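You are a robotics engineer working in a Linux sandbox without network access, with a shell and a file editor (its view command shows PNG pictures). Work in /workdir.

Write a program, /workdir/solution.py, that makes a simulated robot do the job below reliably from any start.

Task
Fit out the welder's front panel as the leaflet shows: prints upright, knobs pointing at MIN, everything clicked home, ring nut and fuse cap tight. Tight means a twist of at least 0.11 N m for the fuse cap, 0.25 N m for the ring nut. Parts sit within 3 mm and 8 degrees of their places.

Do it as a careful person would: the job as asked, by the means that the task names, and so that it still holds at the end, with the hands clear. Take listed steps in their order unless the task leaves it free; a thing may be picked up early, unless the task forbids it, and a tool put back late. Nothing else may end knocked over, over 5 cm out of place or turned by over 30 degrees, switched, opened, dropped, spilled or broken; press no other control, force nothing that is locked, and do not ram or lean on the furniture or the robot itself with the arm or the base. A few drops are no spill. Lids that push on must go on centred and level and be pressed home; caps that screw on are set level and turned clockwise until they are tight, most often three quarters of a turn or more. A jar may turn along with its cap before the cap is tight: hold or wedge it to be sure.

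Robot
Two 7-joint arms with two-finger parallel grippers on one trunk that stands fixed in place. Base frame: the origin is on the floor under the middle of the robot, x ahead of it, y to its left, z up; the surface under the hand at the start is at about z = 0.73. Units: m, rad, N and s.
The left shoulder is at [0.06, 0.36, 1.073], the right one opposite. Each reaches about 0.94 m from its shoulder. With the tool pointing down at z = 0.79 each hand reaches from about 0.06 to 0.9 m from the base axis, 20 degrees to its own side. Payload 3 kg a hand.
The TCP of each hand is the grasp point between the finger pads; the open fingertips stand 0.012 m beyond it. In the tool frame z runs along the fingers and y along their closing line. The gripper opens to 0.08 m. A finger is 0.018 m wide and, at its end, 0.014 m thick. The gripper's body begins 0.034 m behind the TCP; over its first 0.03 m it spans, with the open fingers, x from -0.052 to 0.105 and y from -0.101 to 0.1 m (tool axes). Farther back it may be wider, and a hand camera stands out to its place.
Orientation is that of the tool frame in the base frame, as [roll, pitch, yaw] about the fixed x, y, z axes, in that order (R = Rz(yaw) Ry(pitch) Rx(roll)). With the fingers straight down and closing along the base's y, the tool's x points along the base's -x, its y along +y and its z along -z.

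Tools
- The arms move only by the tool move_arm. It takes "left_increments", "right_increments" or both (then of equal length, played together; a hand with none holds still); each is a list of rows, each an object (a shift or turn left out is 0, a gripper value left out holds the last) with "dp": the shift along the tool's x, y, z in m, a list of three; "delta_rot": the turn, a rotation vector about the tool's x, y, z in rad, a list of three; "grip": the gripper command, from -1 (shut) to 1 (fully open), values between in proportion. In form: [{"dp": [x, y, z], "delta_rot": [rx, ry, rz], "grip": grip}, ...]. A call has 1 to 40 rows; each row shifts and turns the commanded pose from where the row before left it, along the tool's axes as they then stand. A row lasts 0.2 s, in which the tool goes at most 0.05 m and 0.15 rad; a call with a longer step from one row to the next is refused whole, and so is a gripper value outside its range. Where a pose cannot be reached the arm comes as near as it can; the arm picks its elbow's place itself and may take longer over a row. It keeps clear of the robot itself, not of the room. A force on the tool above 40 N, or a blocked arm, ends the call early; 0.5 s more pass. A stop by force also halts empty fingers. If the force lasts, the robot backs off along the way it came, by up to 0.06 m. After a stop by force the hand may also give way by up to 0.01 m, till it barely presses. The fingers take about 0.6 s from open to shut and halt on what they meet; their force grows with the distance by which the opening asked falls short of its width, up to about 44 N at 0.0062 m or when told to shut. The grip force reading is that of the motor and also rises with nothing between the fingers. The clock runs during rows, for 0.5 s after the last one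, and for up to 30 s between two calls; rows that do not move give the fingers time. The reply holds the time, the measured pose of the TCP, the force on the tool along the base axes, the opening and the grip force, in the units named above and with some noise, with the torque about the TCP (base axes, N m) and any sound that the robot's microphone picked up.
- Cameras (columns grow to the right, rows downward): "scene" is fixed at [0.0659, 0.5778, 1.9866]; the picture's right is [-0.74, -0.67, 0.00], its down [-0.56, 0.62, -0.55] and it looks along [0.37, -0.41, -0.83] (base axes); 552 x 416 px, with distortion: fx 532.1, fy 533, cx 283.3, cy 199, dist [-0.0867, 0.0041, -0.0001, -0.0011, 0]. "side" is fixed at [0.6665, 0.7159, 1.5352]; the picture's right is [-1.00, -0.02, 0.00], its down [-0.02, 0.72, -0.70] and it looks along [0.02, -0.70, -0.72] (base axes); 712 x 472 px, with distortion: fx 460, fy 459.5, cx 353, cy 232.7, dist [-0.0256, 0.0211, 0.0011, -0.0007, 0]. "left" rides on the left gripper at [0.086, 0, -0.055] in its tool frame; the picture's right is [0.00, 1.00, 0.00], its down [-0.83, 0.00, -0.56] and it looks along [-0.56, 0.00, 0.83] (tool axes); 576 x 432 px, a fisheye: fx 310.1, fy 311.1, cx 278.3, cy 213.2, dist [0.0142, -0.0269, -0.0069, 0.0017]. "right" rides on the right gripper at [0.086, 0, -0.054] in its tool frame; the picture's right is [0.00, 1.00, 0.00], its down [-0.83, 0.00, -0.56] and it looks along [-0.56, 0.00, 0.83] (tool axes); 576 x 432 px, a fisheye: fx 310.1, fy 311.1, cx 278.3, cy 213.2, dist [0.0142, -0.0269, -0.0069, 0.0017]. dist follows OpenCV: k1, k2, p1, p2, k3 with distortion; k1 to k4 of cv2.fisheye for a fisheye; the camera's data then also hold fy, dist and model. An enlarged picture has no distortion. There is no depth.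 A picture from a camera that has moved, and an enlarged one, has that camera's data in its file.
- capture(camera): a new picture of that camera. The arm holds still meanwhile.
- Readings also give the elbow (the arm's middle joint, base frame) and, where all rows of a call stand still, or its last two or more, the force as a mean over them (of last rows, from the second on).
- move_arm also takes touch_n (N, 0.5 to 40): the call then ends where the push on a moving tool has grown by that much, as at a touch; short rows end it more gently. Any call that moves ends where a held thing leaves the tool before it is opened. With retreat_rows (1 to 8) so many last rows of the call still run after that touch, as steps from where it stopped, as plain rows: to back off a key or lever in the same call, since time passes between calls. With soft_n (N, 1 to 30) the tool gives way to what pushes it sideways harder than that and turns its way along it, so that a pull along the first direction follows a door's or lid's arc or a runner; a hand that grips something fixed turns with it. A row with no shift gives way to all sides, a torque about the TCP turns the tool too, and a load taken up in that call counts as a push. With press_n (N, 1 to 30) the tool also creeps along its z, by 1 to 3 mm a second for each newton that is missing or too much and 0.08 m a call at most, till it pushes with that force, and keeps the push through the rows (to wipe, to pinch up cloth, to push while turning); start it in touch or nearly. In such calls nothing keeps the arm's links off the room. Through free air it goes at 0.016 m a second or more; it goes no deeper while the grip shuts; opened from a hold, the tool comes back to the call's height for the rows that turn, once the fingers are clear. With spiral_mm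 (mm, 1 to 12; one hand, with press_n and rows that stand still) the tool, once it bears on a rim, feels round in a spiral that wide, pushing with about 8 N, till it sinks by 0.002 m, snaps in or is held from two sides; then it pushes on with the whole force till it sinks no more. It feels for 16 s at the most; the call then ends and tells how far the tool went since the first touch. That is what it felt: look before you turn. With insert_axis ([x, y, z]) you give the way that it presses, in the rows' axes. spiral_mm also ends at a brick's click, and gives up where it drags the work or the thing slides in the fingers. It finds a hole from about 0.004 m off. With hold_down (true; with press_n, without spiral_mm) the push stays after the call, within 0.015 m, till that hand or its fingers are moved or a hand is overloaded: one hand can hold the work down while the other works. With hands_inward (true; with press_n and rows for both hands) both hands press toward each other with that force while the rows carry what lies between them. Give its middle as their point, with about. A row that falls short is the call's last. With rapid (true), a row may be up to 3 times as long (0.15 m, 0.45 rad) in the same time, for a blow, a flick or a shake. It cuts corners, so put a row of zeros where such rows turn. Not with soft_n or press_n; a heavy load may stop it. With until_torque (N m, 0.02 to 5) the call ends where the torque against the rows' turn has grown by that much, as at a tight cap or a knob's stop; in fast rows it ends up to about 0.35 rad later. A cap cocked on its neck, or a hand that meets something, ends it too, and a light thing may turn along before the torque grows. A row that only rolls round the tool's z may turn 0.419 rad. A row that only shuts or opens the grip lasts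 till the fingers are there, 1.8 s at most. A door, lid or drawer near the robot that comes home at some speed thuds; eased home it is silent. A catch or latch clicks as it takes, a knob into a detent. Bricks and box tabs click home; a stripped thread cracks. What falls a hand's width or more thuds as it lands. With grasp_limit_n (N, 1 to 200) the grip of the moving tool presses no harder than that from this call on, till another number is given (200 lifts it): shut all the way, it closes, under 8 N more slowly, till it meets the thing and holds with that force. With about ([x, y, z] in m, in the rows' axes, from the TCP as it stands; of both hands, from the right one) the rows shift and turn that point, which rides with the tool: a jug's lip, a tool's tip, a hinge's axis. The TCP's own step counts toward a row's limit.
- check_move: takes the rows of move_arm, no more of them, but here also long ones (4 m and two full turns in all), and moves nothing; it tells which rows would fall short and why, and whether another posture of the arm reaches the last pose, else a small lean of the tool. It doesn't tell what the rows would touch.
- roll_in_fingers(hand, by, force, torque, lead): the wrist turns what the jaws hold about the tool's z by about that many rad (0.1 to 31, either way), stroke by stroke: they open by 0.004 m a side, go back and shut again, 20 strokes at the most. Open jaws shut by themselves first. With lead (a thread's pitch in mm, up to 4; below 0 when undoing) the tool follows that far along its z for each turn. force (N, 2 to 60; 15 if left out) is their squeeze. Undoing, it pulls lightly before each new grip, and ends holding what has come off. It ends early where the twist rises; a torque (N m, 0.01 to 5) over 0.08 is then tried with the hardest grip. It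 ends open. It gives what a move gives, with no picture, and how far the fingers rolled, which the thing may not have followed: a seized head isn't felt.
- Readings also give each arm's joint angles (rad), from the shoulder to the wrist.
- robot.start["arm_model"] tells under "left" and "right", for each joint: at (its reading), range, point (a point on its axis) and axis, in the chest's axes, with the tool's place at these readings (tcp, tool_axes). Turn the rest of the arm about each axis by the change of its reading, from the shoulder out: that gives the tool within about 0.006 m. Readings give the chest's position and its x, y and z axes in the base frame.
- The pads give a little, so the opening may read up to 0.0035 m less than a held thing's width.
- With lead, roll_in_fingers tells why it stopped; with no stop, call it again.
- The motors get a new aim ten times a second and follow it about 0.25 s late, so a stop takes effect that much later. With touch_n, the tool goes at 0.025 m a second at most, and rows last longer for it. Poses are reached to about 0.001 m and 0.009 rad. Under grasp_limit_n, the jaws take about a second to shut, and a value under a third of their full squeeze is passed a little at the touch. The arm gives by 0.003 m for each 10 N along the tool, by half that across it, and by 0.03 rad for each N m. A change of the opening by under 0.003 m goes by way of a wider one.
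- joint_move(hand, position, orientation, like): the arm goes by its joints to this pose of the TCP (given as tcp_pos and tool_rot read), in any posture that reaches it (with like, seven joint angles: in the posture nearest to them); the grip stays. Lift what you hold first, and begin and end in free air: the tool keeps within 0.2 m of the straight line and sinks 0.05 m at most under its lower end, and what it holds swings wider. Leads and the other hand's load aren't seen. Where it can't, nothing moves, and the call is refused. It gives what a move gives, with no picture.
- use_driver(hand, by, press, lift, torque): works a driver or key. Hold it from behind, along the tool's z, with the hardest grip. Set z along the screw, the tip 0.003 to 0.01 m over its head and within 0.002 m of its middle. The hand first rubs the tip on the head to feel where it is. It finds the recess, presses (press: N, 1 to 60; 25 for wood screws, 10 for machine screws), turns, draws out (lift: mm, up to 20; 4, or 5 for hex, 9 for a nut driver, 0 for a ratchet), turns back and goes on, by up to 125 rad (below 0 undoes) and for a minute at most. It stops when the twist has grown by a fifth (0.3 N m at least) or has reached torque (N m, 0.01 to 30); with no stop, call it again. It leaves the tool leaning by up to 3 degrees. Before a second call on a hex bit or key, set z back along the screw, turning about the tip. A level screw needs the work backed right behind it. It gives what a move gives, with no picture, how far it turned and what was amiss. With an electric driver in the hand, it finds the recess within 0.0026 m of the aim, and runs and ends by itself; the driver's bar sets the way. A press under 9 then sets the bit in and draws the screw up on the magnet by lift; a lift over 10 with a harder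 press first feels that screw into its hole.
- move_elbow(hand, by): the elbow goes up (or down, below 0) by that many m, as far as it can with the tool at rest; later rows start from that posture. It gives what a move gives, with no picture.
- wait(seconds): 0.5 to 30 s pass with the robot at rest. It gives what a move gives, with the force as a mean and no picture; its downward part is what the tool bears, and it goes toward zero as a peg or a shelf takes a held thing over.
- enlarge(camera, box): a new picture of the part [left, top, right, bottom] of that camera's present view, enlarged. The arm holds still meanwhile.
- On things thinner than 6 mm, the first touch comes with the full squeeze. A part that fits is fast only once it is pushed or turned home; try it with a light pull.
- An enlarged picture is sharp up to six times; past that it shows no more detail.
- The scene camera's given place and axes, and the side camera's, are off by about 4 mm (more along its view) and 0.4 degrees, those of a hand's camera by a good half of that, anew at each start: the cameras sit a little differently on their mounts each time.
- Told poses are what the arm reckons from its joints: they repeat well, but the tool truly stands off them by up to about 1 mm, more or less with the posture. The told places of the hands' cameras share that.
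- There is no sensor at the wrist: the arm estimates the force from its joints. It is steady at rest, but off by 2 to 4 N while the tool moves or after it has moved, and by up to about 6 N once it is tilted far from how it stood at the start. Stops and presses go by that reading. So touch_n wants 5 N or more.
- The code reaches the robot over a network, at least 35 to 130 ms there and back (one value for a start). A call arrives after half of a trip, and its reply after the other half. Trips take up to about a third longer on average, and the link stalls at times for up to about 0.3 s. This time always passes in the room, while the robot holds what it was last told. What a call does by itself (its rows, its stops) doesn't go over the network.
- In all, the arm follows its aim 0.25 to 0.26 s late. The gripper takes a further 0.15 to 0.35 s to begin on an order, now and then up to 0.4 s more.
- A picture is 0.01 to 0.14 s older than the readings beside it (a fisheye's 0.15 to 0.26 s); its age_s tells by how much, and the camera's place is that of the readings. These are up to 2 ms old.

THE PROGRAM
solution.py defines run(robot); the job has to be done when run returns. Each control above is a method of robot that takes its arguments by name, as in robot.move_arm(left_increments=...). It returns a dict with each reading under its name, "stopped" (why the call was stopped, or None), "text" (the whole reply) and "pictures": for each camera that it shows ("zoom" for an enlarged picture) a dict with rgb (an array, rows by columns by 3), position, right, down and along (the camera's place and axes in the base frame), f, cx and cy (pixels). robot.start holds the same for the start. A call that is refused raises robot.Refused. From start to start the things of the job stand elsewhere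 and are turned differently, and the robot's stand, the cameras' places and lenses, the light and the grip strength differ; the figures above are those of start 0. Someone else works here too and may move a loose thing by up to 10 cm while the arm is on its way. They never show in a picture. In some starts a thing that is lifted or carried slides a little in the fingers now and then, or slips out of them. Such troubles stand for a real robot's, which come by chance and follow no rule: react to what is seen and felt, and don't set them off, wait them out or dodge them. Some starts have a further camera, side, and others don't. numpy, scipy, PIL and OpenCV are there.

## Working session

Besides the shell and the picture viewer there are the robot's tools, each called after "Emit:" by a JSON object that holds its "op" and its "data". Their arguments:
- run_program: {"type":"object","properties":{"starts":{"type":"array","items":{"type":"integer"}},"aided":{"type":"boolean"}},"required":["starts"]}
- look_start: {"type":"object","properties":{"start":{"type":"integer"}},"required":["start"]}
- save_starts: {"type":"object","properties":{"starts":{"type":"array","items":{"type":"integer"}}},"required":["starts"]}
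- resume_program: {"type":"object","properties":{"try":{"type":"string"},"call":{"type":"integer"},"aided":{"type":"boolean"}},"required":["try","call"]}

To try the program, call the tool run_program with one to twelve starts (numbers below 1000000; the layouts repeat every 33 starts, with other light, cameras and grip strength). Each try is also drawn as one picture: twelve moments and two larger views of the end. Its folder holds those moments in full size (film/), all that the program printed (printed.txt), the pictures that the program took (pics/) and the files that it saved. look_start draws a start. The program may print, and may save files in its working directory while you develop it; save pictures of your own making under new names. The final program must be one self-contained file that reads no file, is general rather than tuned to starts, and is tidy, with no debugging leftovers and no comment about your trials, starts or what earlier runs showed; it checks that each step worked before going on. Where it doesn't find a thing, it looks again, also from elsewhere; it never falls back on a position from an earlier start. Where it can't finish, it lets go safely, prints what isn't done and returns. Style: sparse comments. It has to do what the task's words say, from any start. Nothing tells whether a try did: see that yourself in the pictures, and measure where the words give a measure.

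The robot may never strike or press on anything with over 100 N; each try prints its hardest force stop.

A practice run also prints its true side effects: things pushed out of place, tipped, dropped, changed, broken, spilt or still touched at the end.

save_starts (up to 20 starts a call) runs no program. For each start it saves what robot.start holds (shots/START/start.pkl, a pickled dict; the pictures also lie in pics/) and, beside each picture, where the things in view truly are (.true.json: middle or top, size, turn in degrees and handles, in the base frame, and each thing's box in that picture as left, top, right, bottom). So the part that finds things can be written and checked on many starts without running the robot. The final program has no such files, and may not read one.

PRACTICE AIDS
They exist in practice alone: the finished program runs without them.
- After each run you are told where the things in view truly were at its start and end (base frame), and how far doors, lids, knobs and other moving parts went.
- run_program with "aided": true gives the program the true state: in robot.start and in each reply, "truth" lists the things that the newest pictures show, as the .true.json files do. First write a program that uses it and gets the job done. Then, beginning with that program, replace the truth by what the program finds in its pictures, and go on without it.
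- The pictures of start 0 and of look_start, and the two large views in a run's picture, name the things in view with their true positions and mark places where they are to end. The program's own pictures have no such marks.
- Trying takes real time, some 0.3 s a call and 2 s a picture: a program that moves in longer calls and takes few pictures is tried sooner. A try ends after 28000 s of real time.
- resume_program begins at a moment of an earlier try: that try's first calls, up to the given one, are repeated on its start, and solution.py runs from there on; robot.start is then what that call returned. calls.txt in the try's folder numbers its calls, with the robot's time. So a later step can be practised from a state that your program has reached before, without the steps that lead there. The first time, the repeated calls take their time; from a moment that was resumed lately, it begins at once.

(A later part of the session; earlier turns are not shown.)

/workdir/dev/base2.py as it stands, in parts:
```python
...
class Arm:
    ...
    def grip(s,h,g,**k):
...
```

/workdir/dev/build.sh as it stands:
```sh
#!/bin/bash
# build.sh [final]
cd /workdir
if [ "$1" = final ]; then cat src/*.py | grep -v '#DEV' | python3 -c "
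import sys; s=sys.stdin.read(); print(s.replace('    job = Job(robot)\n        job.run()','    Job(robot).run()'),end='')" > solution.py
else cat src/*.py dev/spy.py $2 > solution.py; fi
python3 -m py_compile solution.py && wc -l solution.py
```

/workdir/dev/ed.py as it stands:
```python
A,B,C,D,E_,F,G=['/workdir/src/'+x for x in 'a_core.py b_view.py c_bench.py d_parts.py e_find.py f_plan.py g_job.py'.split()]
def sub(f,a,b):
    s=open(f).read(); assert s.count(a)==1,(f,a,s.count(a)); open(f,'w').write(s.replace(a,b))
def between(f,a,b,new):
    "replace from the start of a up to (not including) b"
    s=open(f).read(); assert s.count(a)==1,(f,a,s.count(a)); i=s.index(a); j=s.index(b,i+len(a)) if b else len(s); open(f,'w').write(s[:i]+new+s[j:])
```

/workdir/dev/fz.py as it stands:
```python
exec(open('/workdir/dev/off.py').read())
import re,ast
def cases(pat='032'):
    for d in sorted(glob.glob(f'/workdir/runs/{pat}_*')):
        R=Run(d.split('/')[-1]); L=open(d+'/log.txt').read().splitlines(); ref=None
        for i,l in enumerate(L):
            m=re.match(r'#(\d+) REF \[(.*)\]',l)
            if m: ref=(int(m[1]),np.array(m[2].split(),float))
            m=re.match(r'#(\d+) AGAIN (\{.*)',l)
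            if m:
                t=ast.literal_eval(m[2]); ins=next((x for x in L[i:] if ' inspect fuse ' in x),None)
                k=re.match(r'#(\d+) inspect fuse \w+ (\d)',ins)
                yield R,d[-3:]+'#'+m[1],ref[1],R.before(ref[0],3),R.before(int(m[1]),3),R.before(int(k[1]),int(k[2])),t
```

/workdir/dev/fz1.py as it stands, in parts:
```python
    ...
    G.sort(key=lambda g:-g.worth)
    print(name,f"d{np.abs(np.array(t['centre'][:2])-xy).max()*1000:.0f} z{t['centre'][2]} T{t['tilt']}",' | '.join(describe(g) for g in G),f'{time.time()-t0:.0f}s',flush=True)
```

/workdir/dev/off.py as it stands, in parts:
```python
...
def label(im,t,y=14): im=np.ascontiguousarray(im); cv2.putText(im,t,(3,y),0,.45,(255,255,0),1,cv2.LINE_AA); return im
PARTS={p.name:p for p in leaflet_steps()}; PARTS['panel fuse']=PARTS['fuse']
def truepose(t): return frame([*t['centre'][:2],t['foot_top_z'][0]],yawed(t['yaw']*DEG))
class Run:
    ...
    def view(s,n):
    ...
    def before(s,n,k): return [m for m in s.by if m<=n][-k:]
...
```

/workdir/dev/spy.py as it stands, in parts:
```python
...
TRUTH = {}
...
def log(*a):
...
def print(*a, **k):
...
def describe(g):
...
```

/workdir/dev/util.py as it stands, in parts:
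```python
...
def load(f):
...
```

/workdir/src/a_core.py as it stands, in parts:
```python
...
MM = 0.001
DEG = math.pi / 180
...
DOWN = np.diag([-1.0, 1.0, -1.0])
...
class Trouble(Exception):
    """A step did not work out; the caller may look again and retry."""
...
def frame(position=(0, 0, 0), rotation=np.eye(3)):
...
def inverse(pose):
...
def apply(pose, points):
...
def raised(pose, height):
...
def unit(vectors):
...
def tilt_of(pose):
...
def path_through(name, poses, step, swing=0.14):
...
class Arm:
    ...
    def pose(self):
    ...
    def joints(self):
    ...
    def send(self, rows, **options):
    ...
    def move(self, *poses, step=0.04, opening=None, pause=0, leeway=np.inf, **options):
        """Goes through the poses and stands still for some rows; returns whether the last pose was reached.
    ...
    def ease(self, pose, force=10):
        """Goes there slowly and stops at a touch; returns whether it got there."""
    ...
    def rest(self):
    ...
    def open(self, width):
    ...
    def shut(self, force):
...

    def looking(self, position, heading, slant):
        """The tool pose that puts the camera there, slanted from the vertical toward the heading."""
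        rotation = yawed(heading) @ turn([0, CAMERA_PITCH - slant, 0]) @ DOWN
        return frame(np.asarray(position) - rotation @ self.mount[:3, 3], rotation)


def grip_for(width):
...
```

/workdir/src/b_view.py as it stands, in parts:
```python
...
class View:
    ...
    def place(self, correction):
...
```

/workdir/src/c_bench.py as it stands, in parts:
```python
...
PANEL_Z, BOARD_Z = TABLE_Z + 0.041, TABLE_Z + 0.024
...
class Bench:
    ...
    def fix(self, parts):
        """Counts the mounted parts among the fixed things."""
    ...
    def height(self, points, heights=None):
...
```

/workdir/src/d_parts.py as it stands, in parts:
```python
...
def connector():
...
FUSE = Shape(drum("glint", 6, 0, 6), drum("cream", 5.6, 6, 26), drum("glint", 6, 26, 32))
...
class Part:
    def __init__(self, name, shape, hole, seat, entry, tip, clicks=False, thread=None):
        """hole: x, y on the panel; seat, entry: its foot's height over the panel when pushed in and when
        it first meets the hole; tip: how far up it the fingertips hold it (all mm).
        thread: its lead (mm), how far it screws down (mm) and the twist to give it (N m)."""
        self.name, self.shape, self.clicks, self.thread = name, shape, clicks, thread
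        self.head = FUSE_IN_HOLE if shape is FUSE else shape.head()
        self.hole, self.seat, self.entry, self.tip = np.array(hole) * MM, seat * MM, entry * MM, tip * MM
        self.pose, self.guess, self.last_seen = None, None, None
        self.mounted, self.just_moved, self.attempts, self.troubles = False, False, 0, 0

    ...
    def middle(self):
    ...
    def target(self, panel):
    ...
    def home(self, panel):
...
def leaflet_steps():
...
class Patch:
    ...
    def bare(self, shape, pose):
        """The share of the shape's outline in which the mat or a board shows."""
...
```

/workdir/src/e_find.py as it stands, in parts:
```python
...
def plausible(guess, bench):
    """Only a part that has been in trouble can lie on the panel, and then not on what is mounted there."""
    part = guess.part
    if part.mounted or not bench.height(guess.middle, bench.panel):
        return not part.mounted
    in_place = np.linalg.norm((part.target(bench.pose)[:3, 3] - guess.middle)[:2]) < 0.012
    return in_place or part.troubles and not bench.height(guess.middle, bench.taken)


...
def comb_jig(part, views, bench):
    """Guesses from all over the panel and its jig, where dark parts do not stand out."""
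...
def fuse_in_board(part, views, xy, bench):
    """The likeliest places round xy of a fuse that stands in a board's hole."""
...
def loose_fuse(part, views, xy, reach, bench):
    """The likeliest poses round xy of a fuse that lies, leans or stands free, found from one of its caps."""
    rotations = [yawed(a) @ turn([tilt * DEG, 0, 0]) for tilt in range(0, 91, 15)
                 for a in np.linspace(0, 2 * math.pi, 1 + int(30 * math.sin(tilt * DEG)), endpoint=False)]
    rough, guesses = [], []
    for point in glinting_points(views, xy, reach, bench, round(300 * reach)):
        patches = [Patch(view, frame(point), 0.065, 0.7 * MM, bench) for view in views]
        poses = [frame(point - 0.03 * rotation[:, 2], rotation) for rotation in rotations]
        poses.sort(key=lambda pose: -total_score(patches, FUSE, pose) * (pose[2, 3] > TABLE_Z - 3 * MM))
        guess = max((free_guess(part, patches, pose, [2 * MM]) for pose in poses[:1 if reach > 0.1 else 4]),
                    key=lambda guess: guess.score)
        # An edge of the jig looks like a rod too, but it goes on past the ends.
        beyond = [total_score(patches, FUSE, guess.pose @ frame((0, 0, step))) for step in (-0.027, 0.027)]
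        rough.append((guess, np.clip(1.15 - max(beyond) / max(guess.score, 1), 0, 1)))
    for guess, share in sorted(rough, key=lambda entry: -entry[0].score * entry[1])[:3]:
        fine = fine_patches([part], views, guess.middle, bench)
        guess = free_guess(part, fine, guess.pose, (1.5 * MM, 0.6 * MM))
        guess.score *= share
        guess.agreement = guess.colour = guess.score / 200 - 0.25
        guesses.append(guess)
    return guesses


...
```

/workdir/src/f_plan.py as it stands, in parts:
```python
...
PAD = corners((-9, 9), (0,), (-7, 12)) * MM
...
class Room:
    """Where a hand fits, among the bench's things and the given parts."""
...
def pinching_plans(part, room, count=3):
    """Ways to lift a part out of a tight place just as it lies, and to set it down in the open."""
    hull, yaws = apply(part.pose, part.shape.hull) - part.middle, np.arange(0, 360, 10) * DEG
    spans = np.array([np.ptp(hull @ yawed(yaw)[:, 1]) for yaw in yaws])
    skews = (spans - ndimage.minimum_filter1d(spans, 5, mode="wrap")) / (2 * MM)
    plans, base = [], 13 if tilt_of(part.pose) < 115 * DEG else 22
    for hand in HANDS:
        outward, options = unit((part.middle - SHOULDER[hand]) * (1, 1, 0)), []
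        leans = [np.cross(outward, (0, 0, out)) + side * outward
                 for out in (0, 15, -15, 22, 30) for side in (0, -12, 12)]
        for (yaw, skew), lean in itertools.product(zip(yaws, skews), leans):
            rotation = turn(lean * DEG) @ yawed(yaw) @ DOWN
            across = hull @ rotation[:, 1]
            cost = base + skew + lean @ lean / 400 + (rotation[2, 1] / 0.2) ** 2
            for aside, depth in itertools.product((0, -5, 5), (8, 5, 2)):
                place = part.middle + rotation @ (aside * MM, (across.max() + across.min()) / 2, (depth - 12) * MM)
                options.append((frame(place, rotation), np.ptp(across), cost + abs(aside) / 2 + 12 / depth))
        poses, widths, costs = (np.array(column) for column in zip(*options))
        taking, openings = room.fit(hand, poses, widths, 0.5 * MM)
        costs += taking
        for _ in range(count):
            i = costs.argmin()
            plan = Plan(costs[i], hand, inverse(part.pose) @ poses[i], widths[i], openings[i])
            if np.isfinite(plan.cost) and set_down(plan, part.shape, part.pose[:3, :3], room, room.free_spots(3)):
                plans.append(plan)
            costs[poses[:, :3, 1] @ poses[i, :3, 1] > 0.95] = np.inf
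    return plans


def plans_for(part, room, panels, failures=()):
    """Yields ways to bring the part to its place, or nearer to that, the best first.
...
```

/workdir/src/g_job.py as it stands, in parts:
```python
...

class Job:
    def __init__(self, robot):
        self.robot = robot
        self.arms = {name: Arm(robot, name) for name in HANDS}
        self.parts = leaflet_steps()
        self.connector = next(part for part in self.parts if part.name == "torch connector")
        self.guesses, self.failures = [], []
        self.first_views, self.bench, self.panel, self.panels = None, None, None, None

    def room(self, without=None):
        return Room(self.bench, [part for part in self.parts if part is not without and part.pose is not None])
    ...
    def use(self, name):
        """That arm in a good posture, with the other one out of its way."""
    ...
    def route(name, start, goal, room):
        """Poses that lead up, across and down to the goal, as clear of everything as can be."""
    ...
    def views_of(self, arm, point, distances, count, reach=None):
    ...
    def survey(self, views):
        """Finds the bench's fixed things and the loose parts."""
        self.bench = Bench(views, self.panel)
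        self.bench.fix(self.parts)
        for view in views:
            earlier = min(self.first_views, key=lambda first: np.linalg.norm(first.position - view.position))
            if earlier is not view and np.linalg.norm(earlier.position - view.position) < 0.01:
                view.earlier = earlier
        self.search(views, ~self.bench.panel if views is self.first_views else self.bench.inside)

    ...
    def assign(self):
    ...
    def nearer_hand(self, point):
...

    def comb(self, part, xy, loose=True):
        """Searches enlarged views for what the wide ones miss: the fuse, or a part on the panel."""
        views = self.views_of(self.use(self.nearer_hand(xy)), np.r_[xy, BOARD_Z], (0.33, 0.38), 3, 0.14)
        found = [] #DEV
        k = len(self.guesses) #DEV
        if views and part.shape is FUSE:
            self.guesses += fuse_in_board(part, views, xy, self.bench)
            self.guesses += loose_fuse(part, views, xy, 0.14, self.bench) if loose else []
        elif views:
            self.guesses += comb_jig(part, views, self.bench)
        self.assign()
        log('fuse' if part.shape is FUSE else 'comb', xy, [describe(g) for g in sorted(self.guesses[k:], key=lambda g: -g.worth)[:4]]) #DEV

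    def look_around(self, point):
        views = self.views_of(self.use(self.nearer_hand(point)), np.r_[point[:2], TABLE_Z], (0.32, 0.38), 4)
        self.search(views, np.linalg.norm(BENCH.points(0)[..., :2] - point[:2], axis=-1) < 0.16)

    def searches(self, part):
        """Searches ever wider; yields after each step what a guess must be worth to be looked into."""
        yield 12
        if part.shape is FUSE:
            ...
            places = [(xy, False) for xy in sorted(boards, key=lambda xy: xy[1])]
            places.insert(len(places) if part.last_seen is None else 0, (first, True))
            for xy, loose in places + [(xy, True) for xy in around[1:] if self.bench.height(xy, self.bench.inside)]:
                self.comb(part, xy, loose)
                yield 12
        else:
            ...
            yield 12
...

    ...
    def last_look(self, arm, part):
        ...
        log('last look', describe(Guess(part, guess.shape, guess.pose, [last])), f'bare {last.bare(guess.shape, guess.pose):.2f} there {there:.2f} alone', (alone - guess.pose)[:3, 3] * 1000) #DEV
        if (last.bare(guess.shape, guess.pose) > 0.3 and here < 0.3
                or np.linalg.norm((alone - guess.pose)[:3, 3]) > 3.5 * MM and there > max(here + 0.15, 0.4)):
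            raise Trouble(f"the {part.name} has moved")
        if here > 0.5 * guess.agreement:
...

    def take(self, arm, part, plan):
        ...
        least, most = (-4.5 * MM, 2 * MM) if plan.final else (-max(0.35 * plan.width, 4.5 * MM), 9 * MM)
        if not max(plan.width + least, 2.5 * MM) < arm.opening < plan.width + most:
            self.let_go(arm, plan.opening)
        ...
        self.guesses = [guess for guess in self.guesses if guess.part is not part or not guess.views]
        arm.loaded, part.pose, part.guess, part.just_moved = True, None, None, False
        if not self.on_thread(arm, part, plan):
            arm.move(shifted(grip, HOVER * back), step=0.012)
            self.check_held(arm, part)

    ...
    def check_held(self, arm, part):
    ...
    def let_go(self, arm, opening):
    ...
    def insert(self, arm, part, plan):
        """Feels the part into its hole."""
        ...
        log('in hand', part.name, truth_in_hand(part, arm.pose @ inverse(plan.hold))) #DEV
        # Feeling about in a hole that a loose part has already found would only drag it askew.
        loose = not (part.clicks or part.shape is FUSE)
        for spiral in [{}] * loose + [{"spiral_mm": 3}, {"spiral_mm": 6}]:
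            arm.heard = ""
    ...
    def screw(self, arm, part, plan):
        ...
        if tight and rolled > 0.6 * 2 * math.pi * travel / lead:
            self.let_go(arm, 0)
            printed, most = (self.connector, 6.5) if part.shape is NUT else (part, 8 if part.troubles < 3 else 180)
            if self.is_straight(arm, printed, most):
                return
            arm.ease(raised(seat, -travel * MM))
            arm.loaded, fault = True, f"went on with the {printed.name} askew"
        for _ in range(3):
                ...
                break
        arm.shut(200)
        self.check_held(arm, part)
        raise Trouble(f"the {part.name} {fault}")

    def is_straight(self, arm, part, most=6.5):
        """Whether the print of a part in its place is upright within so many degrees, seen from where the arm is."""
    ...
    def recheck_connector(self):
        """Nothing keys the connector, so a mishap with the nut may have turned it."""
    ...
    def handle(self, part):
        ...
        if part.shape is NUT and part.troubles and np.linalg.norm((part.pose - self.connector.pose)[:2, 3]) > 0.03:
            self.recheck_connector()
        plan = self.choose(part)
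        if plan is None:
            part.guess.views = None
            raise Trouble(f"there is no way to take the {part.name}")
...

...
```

View /workdir/view/a.png

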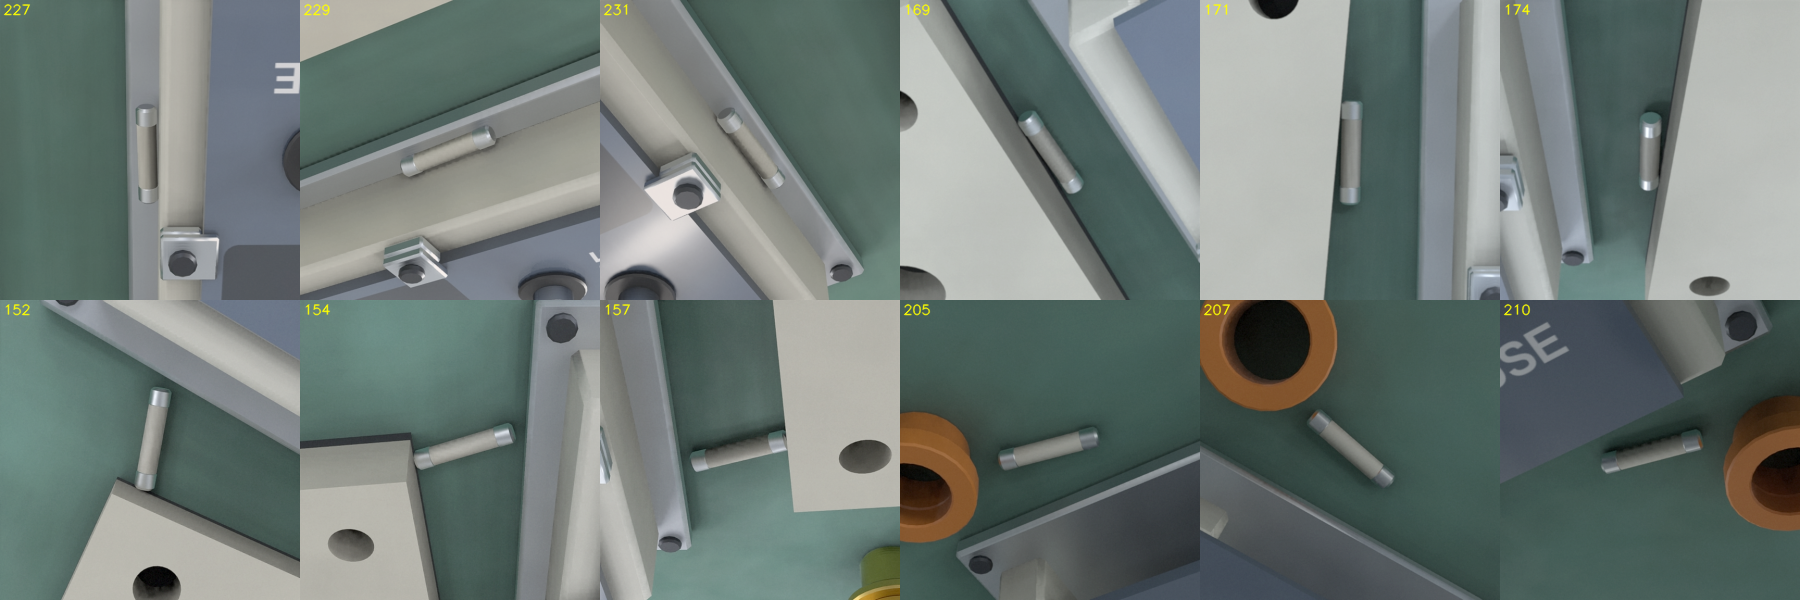

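```bash
cd /workdir; export OMP_NUM_THREADS=1; cp -r src /tmp/src_bak8; python3 - <<'E'
exec(open('/workdir/dev/ed.py').read())
# wrist
sub(A,'''    def looking(self, position, heading, slant):''','''    def unwind(self):
        """Rolling may leave the last joint near its stop; this turns the tool back."""
        low, high = self.robot.start["arm_model"][self.name]["range"][6]
        angle = np.clip(self.joints[6], low + 1.2, high - 1.2) - self.joints[6]
        if count := math.ceil(abs(angle) / 0.3):
            self.send([{"delta_rot": [0, 0, float(angle / count)]}] * count)

    def looking(self, position, heading, slant):''')
sub(G,'''            self.let_go(arm, 0)
            printed, most''','''            self.let_go(arm, 0)
            arm.unwind()
            printed, most''')
sub(G,'''f"went on with the {printed.name} askew"''','''"ended askew" if printed is part else "has turned the connector"''')
sub(G,'''        arm.shut(200)
        self.check_held(arm, part)
        raise Trouble(f"the {part.name} {fault}")''','''        arm.shut(200)
        if arm.ease(raised(arm.pose, 0.02), 15):
            arm.unwind()
        self.check_held(arm, part)
        raise Trouble(f"the {part.name} {fault}")''')
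# cap: spiral first
sub(G,'''        # Feeling about in a hole that a loose part has already found would only drag it askew.
        loose = not (part.clicks or part.shape is FUSE)
''','''        # The parts of the torch socket sit loose; feeling about would only drag them askew.
        loose = np.array_equal(part.hole, self.connector.hole)
''')
# last look
sub(G,'''        if (last.bare(guess.shape, guess.pose) > 0.3 and here < 0.3
                or np.linalg.norm((alone - guess.pose)[:3, 3]) > 3.5 * MM and there > max(here + 0.15, 0.4)):
''','''        if np.linalg.norm((alone - guess.pose)[:3, 3]) < 3.5 * MM:
            here = there
        if here < 0.3 and last.bare(guess.shape, guess.pose) > 0.3 or there > max(here + 0.15, 0.4):
''')
sub(G,'''        if not max(plan.width + least, 2.5 * MM) < arm.opening < plan.width + most:''','''        if not max((part.shape is not FUSE) * (plan.width + least), 2.5 * MM) < arm.opening < plan.width + most:''')
# what was there before cannot be the part that fell
sub(G,'''        arm.loaded, part.pose, part.guess, part.just_moved = True, None, None, False
''','''        arm.loaded, part.pose, part.guess, part.just_moved = True, None, None, False
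        if plan.final:
            part.ruled_out = [other.guess.middle for other in self.parts if other.guess]
''')
sub(D,'''        self.pose, self.guess, self.last_seen = None, None, None
''','''        self.pose, self.guess, self.last_seen, self.ruled_out = None, None, None, []
''')
sub(E_,'''    part = guess.part
    if part.mounted or not bench.height(guess.middle, bench.panel):
        return not part.mounted
''','''    part = guess.part
    if part.mounted or any(np.linalg.norm((guess.middle - point)[:2]) < 0.012 for point in part.ruled_out):
        return False
    if not bench.height(guess.middle, bench.panel):
        return True
''')
sub(F,'itertools.product((0, -5, 5), (8, 5, 2))','itertools.product((0, -5, 5, -8, 8), (8, 5, 2, 0.5))')
E
cat > dev/gap.py <<'E'
exec(open('/workdir/dev/off.py').read())
import re,ast,time
for d in sorted(glob.glob('/workdir/runs/032_*')):
    R=Run(d.split('/')[-1]); L=open(R.dir+'/log.txt').read().splitlines()
    parts=leaflet_steps()
    for p in parts[:9]: p.pose,p.mounted=p.home(R.panel),True
    R.B.fix(parts); room=Room(R.B,[]); part=parts[9]
    for l in L:
        m=re.match(r'#(\d+) AGAIN (\{.*)',l)
        if not m: continue
        t=ast.literal_eval(m[2])
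        if t['tilt']<45: continue
        loc=apply(inverse(R.panel),t['centre'])*1000
        # axis from the inspection is not logged: take the truth's yaw either way round
        ins=next(x for x in L[L.index(l):] if ' inspect fuse ' in x); k=re.match(r'#(\d+) inspect fuse \w+ (\d)',ins)
        V=[R.view(j) for j in R.before(int(k[1]),int(k[2]))]; TRUTH['panel fuse']=t
        f=f'/tmp/gap_{d[-3:]}_{m[1]}.pkl'
        if not os.path.exists(f):
            G=loose_fuse(part,V,np.array(t['centre'][:2]),0.035,R.B); pickle.dump(max(G,key=lambda g:g.worth).pose if G else None,open(f,'wb'))
        part.pose=pickle.load(open(f,'rb'))
        if part.pose is None: continue
        t0=time.time(); plan=next(plans_for(part,room,R.panels),None)
        s='NONE' if plan is None else f"{plan.hand} {'final' if plan.final else 'stage'} {plan.cost:.1f} w{plan.width*1000:.0f} tip {(apply(part.pose@plan.grip,PAD)[:,2].min()-part.middle[2])*1000:.1f} x {apply(inverse(part.pose@plan.grip),part.middle)[0]*1000:.0f} lean {tilt_of(part.pose@plan.grip@frame(rotation=DOWN))/DEG:.0f}"
        print(d[-3:],m[1],loc.round(),'err',((part.middle-t['centre'])*1000).round(1),f"T{tilt_of(part.pose)/DEG:.0f}",s,f'{time.time()-t0:.0f}s',flush=True)
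E
timeout 560 python3 dev/gap.py
```

```text
300 164 [199. -61. -14.] err [0.  0.6 0.3] T90 right final 6.3 w6 tip -2.4 x -0 lean 50 0s
300 211 [ 76. -59.   2.] err [ 0.4 -0.2  1. ] T90 right final 7.4 w6 tip -2.4 x -0 lean 50 0s
300 253 [ 53. -76.   2.] err [ 5.   0.7 -2.3] T76 NONE 2s
302 118 [163. -73. -32.] err [0.6 0.3 0.1] T68 right stage 35.7 w8 tip -3.8 x 0 lean 12 4s
302 159 [-129. -241.  -38.] err [-0.1  0.1  0.3] T91 left final 1.8 w6 tip -2.2 x 0 lean 44 0s
302 202 [-145. -247.  -38.] err [0.  0.  0.6] T90 left final 1.3 w6 tip -2.3 x -0 lean 50 0s
304 116 [196. -48. -38.] err [ 0.  -1.1  1.2] T90 right stage 41.4 w27 tip -2.0 x 5 lean 0 2s
304 183 [191. -23. -38.] err [-0.5 -1.   0.5] T92 right stage 38.3 w32 tip -2.0 x -0 lean 0 2s
304 224 [150. -44. -30.] err [-2.  -4.5 -2.5] T90 right stage 60.9 w33 tip -0.5 x -8 lean 0 2s
307 125 [122. -76.   3.] err [0.9 0.5 0. ] T88 right final 5.2 w6 tip -2.0 x -0 lean 48 0s
307 166 [178. -58. -37.] err [-1.3 33.2 35.7] T90 NONE 2s
319 119 [179. -67. -38.] err [ 1.1 -1.1  1.5] T92 right stage 50.7 w26 tip -2.0 x 5 lean 0 2s
325 121 [182. -51. -37.] err [-0.8 -0.1  0.4] T90 right stage 37.5 w8 tip -2.0 x -5 lean 0 2s
325 201 [ 107. -138.  -37.] err [-1.  -0.   0.5] T90 right stage 36.1 w33 tip -2.0 x 0 lean 0 3s
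```

```bash
cd /workdir; export OMP_NUM_THREADS=1; python3 - <<'E'
exec(open('/workdir/dev/ed.py').read())
sub(G,'''class Job:
    def __init__(self, robot):''','''def pair_up(views, earlier):
    """Links each view to the earlier one from the same place."""
    for view in views:
        view.earlier = next((other for other in earlier
                             if other is not view and np.linalg.norm(other.position - view.position) < 0.01), None)


class Job:
    def __init__(self, robot):''')
sub(G,'''        for view in views:
            earlier = min(self.first_views, key=lambda first: np.linalg.norm(first.position - view.position))
            if earlier is not view and np.linalg.norm(earlier.position - view.position) < 0.01:
                view.earlier = earlier
''','''        pair_up(views, self.first_views)
''')
sub(G,'''        self.first_views, self.bench, self.panel, self.panels = None, None, None, None
''','''        self.first_views, self.bench, self.panel, self.panels = None, None, None, None
        self.fuse_way, self.way_views = None, []
''')
between(G,'''    def comb(self, part, xy, loose=True):''','''    def look_around''','''    def comb_views(self, xy):
        return self.views_of(self.use(self.nearer_hand(xy)), np.r_[xy, BOARD_Z], (0.33, 0.38), 3, 0.15)

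    def note_way(self, fuse):
        """Looks at the fuse's way to its holder. A fuse that falls there is hard to see, except as a change."""
        holder = fuse.target(self.panel)[:2, 3]
        way = fuse.middle[:2] - holder
        self.fuse_way = holder + unit(way) * min(np.linalg.norm(way) / 2, 0.1)
        self.way_views = self.comb_views(self.fuse_way)

    def comb(self, part, xy, loose=True):
        """Searches enlarged views for what the wide ones miss: the fuse, or a part on the panel."""
        views = self.comb_views(xy)
        k = len(self.guesses) #DEV
        if views and part.shape is FUSE:
            pair_up(views, self.way_views)
            found = loose_fuse(part, views, xy, 0.15, self.bench) if loose else []
            if found and all(view.earlier for view in views):
                max(found, key=lambda guess: guess.score).views = views
            self.guesses += found + fuse_in_board(part, views, xy, self.bench)
        elif views:
            self.guesses += comb_jig(part, views, self.bench)
        self.assign()
        log('fuse' if part.shape is FUSE else 'comb', xy, sum(v.earlier is not None for v in views), [describe(g) for g in sorted(self.guesses[k:], key=lambda g: -g.worth)[:4]]) #DEV

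''')
sub(G,'''            places.insert(len(places) if part.last_seen is None else 0, (first, True))
''','''            places.insert(len(places) if part.last_seen is None else 0, (first, True))
            places[:0] = [(self.fuse_way, True)] if self.way_views else []
''')
sub(G,'''            self.recheck_connector()
''','''            self.recheck_connector()
        if part.shape is FUSE and self.fuse_way is None:
            self.note_way(part)
''')
sub(E_,'''guess.score / 200 - 0.25''','''guess.score / 200 - (0.07 if all(view.earlier for view in views) else 0.25)''')
E
grep -n "def take" -A32 src/g_job.py | head -60; grep -n "def screw" -A32 src/g_job.py
```

```text
336:    def take(self, arm, part, plan):
337-        grip = part.pose @ plan.grip
338-        back = way_up(grip)
339-        if not self.travel(arm, shifted(grip, HOVER * back), self.room(part), opening=plan.opening, pause=2):
340-            self.failures.append((arm.name, grip))
341-            self.park(arm)
342-            raise Trouble(f"the arm does not get to the {part.name}")
343-        self.last_look(arm, part)
344-        grip = part.pose @ plan.grip
345-        self.failures.append((arm.name, grip))
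346-        arm.settle(shifted(grip, 0.7 * HOVER * back))
347-        if not arm.ease(grip) or not arm.settle(grip):
348-            log('blocked', (arm.pose - grip)[:3, 3] * 1000, arm.reply['stopped']) #DEV
349-            arm.move(shifted(arm.pose, HOVER * back), step=0.01)
350-            raise Trouble(f"the fingers do not get to the {part.name}")
351-        arm.shut(15 if part.shape is FUSE else 200)
352-        log('grip', f'{arm.opening * 1000:.1f} of {plan.width * 1000:.1f}', arm.reply[arm.name + '_force']) #DEV
353-        least, most = (-4.5 * MM, 2 * MM) if plan.final else (-max(0.35 * plan.width, 4.5 * MM), 9 * MM)
354-        if not max((part.shape is not FUSE) * (plan.width + least), 2.5 * MM) < arm.opening < plan.width + most:
355-            self.let_go(arm, plan.opening)
356-            raise Trouble(f"the fingers missed the {part.name}")
357-        self.failures.pop()
358-        self.forget(part.middle, 0.6 * part.shape.radius)
359-        self.guesses = [guess for guess in self.guesses if guess.part is not part or not guess.views]
360-        arm.loaded, part.pose, part.guess, part.just_moved = True, None, None, False
361-        if plan.final:
362-            part.ruled_out = [other.guess.middle for other in self.parts if other.guess]
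363-        if not self.on_thread(arm, part, plan):
364-            arm.move(shifted(grip, HOVER * back), step=0.012)
365-            self.check_held(arm, part)
366-
367-    def on_thread(self, arm, part, plan):
368-        """Whether a part that screws on is so far down that it must not be pulled."""
464:    def screw(self, arm, part, plan):
465-        """Turns the part till it is tight. If that fails, or leaves a print askew, it is taken off again."""
466-        lead, travel, torque = part.thread
467-        seat, rolled, fault = plan.goal @ plan.hold, 0, "does not get tight"
468-        arm.open(arm.opening + 6 * MM)
469-        arm.settle(seat)
470-        for _ in range(4):
471-            reply = arm.roll(12, lead, torque=torque)
472-            log('roll', reply['fingers rolled'], reply['stopped'], reply.get('heard'), arm.pose[:3, 3]) #DEV
473-            rolled += abs(reply["fingers rolled"])
474-            if tight := "torque" in (reply["stopped"] or ""):
475-                break
476-        if tight and rolled > 0.6 * 2 * math.pi * travel / lead:
477-            self.let_go(arm, 0)
478-            arm.unwind()
479-            printed, most = (self.connector, 6.5) if part.shape is NUT else (part, 8 if part.troubles < 3 else 180)
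480-            if self.is_straight(arm, printed, most):
481-                return
482-            arm.ease(raised(seat, -travel * MM))
483-            arm.loaded, fault = True, "ended askew" if printed is part else "has turned the connector"
484-        for _ in range(3):
485-            if "come off" in (arm.roll(-12, -lead)["stopped"] or ""):
486-                break
487-        arm.shut(200)
488-        if arm.ease(raised(arm.pose, 0.02), 15):
489-            arm.unwind()
490-        self.check_held(arm, part)
491-        raise Trouble(f"the {part.name} {fault}")
492-
493-    def is_straight(self, arm, part, most=6.5):
494-        """Whether the print of a part in its place is upright within so many degrees, seen from where the arm is."""
495-        pose = part.home(self.panel)
496-        view = self.zoom(arm, apply(pose, 2 * part.shape.middle), 0.025)
```

```bash
cd /workdir; export OMP_NUM_THREADS=1; python3 - <<'E'
exec(open('/workdir/dev/ed.py').read())
sub(G,'''        if arm.ease(raised(arm.pose, 0.02), 15):
            arm.unwind()
''','''        arm.ease(raised(arm.pose, 0.02), 15)
        arm.unwind()
''')
sub(G,'''        least, most = (-4.5 * MM, 2 * MM) if plan.final else (-max(0.35 * plan.width, 4.5 * MM), 9 * MM)
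        if not max((part.shape is not FUSE) * (plan.width + least), 2.5 * MM) < arm.opening < plan.width + most:''','''        give = 1 if part.shape is FUSE else 0.35
        least, most = (-4.5 * MM, 2 * MM) if plan.final else (-max(give * plan.width, 4.5 * MM), 9 * MM)
        if not max(plan.width + least, 2.5 * MM) < arm.opening < plan.width + most:''')
E
cat > dev/x5.py <<'E'

# ---- fuse and cap drops, forced redo of the cap
_carry, _fit = Job.carry, Job.fit_parts
def fit_parts(self):
    self.rng = np.random.default_rng(int(self.robot.start['pictures']['scene']['rgb'].sum())); self.drops = {'fuse': 2, 'fuse cap': 1}; self.redo = 1
    for p in self.parts:
        if p.name not in ('fuse', 'fuse cap'): p.skip = True
    return _fit(self)
Job.fit_parts = fit_parts
def carry(self, arm, part, goal):
    if self.drops[part.name] and np.linalg.norm((goal - part.target(self.panel))[:2, 3]) < 0.03:
        self.drops[part.name] -= 1
        path = path_through(arm.name, [arm.pose, *self.route(arm.name, arm.pose, goal, self.room())], 0.03)
        k = int(self.rng.integers(1, len(path)))
        if k > 2: arm.move(*path[1:k - 1], leeway=(self.bench.left if arm.name == 'left' else -self.bench.right) - 0.105)
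        rows = Arm.rows([arm.pose] + path[max(k - 1, 1):k + 2]) or [{}]
        rows[0]['grip'] = grip_for(arm.opening + 0.014)
        arm.send(rows); arm.rest(); arm.shut(200)
        log('DROP', part.name, arm.pose[:3, 3]); TRUTH.pop('panel fuse' if part.shape is FUSE else part.name, None)
        part.troubles = max(part.troubles - 1, 0)
        self.check_held(arm, part)
    return _carry(self, arm, part, goal)
Job.carry = carry
_straight = Job.is_straight
def is_straight(self, arm, part, most=6.5):
    ok = _straight(self, arm, part, most)
    self.redo -= 1
    return ok and self.redo < 0
Job.is_straight = is_straight
E
dev/build.sh dev dev/x5.py
```

```text
2528 solution.py
```

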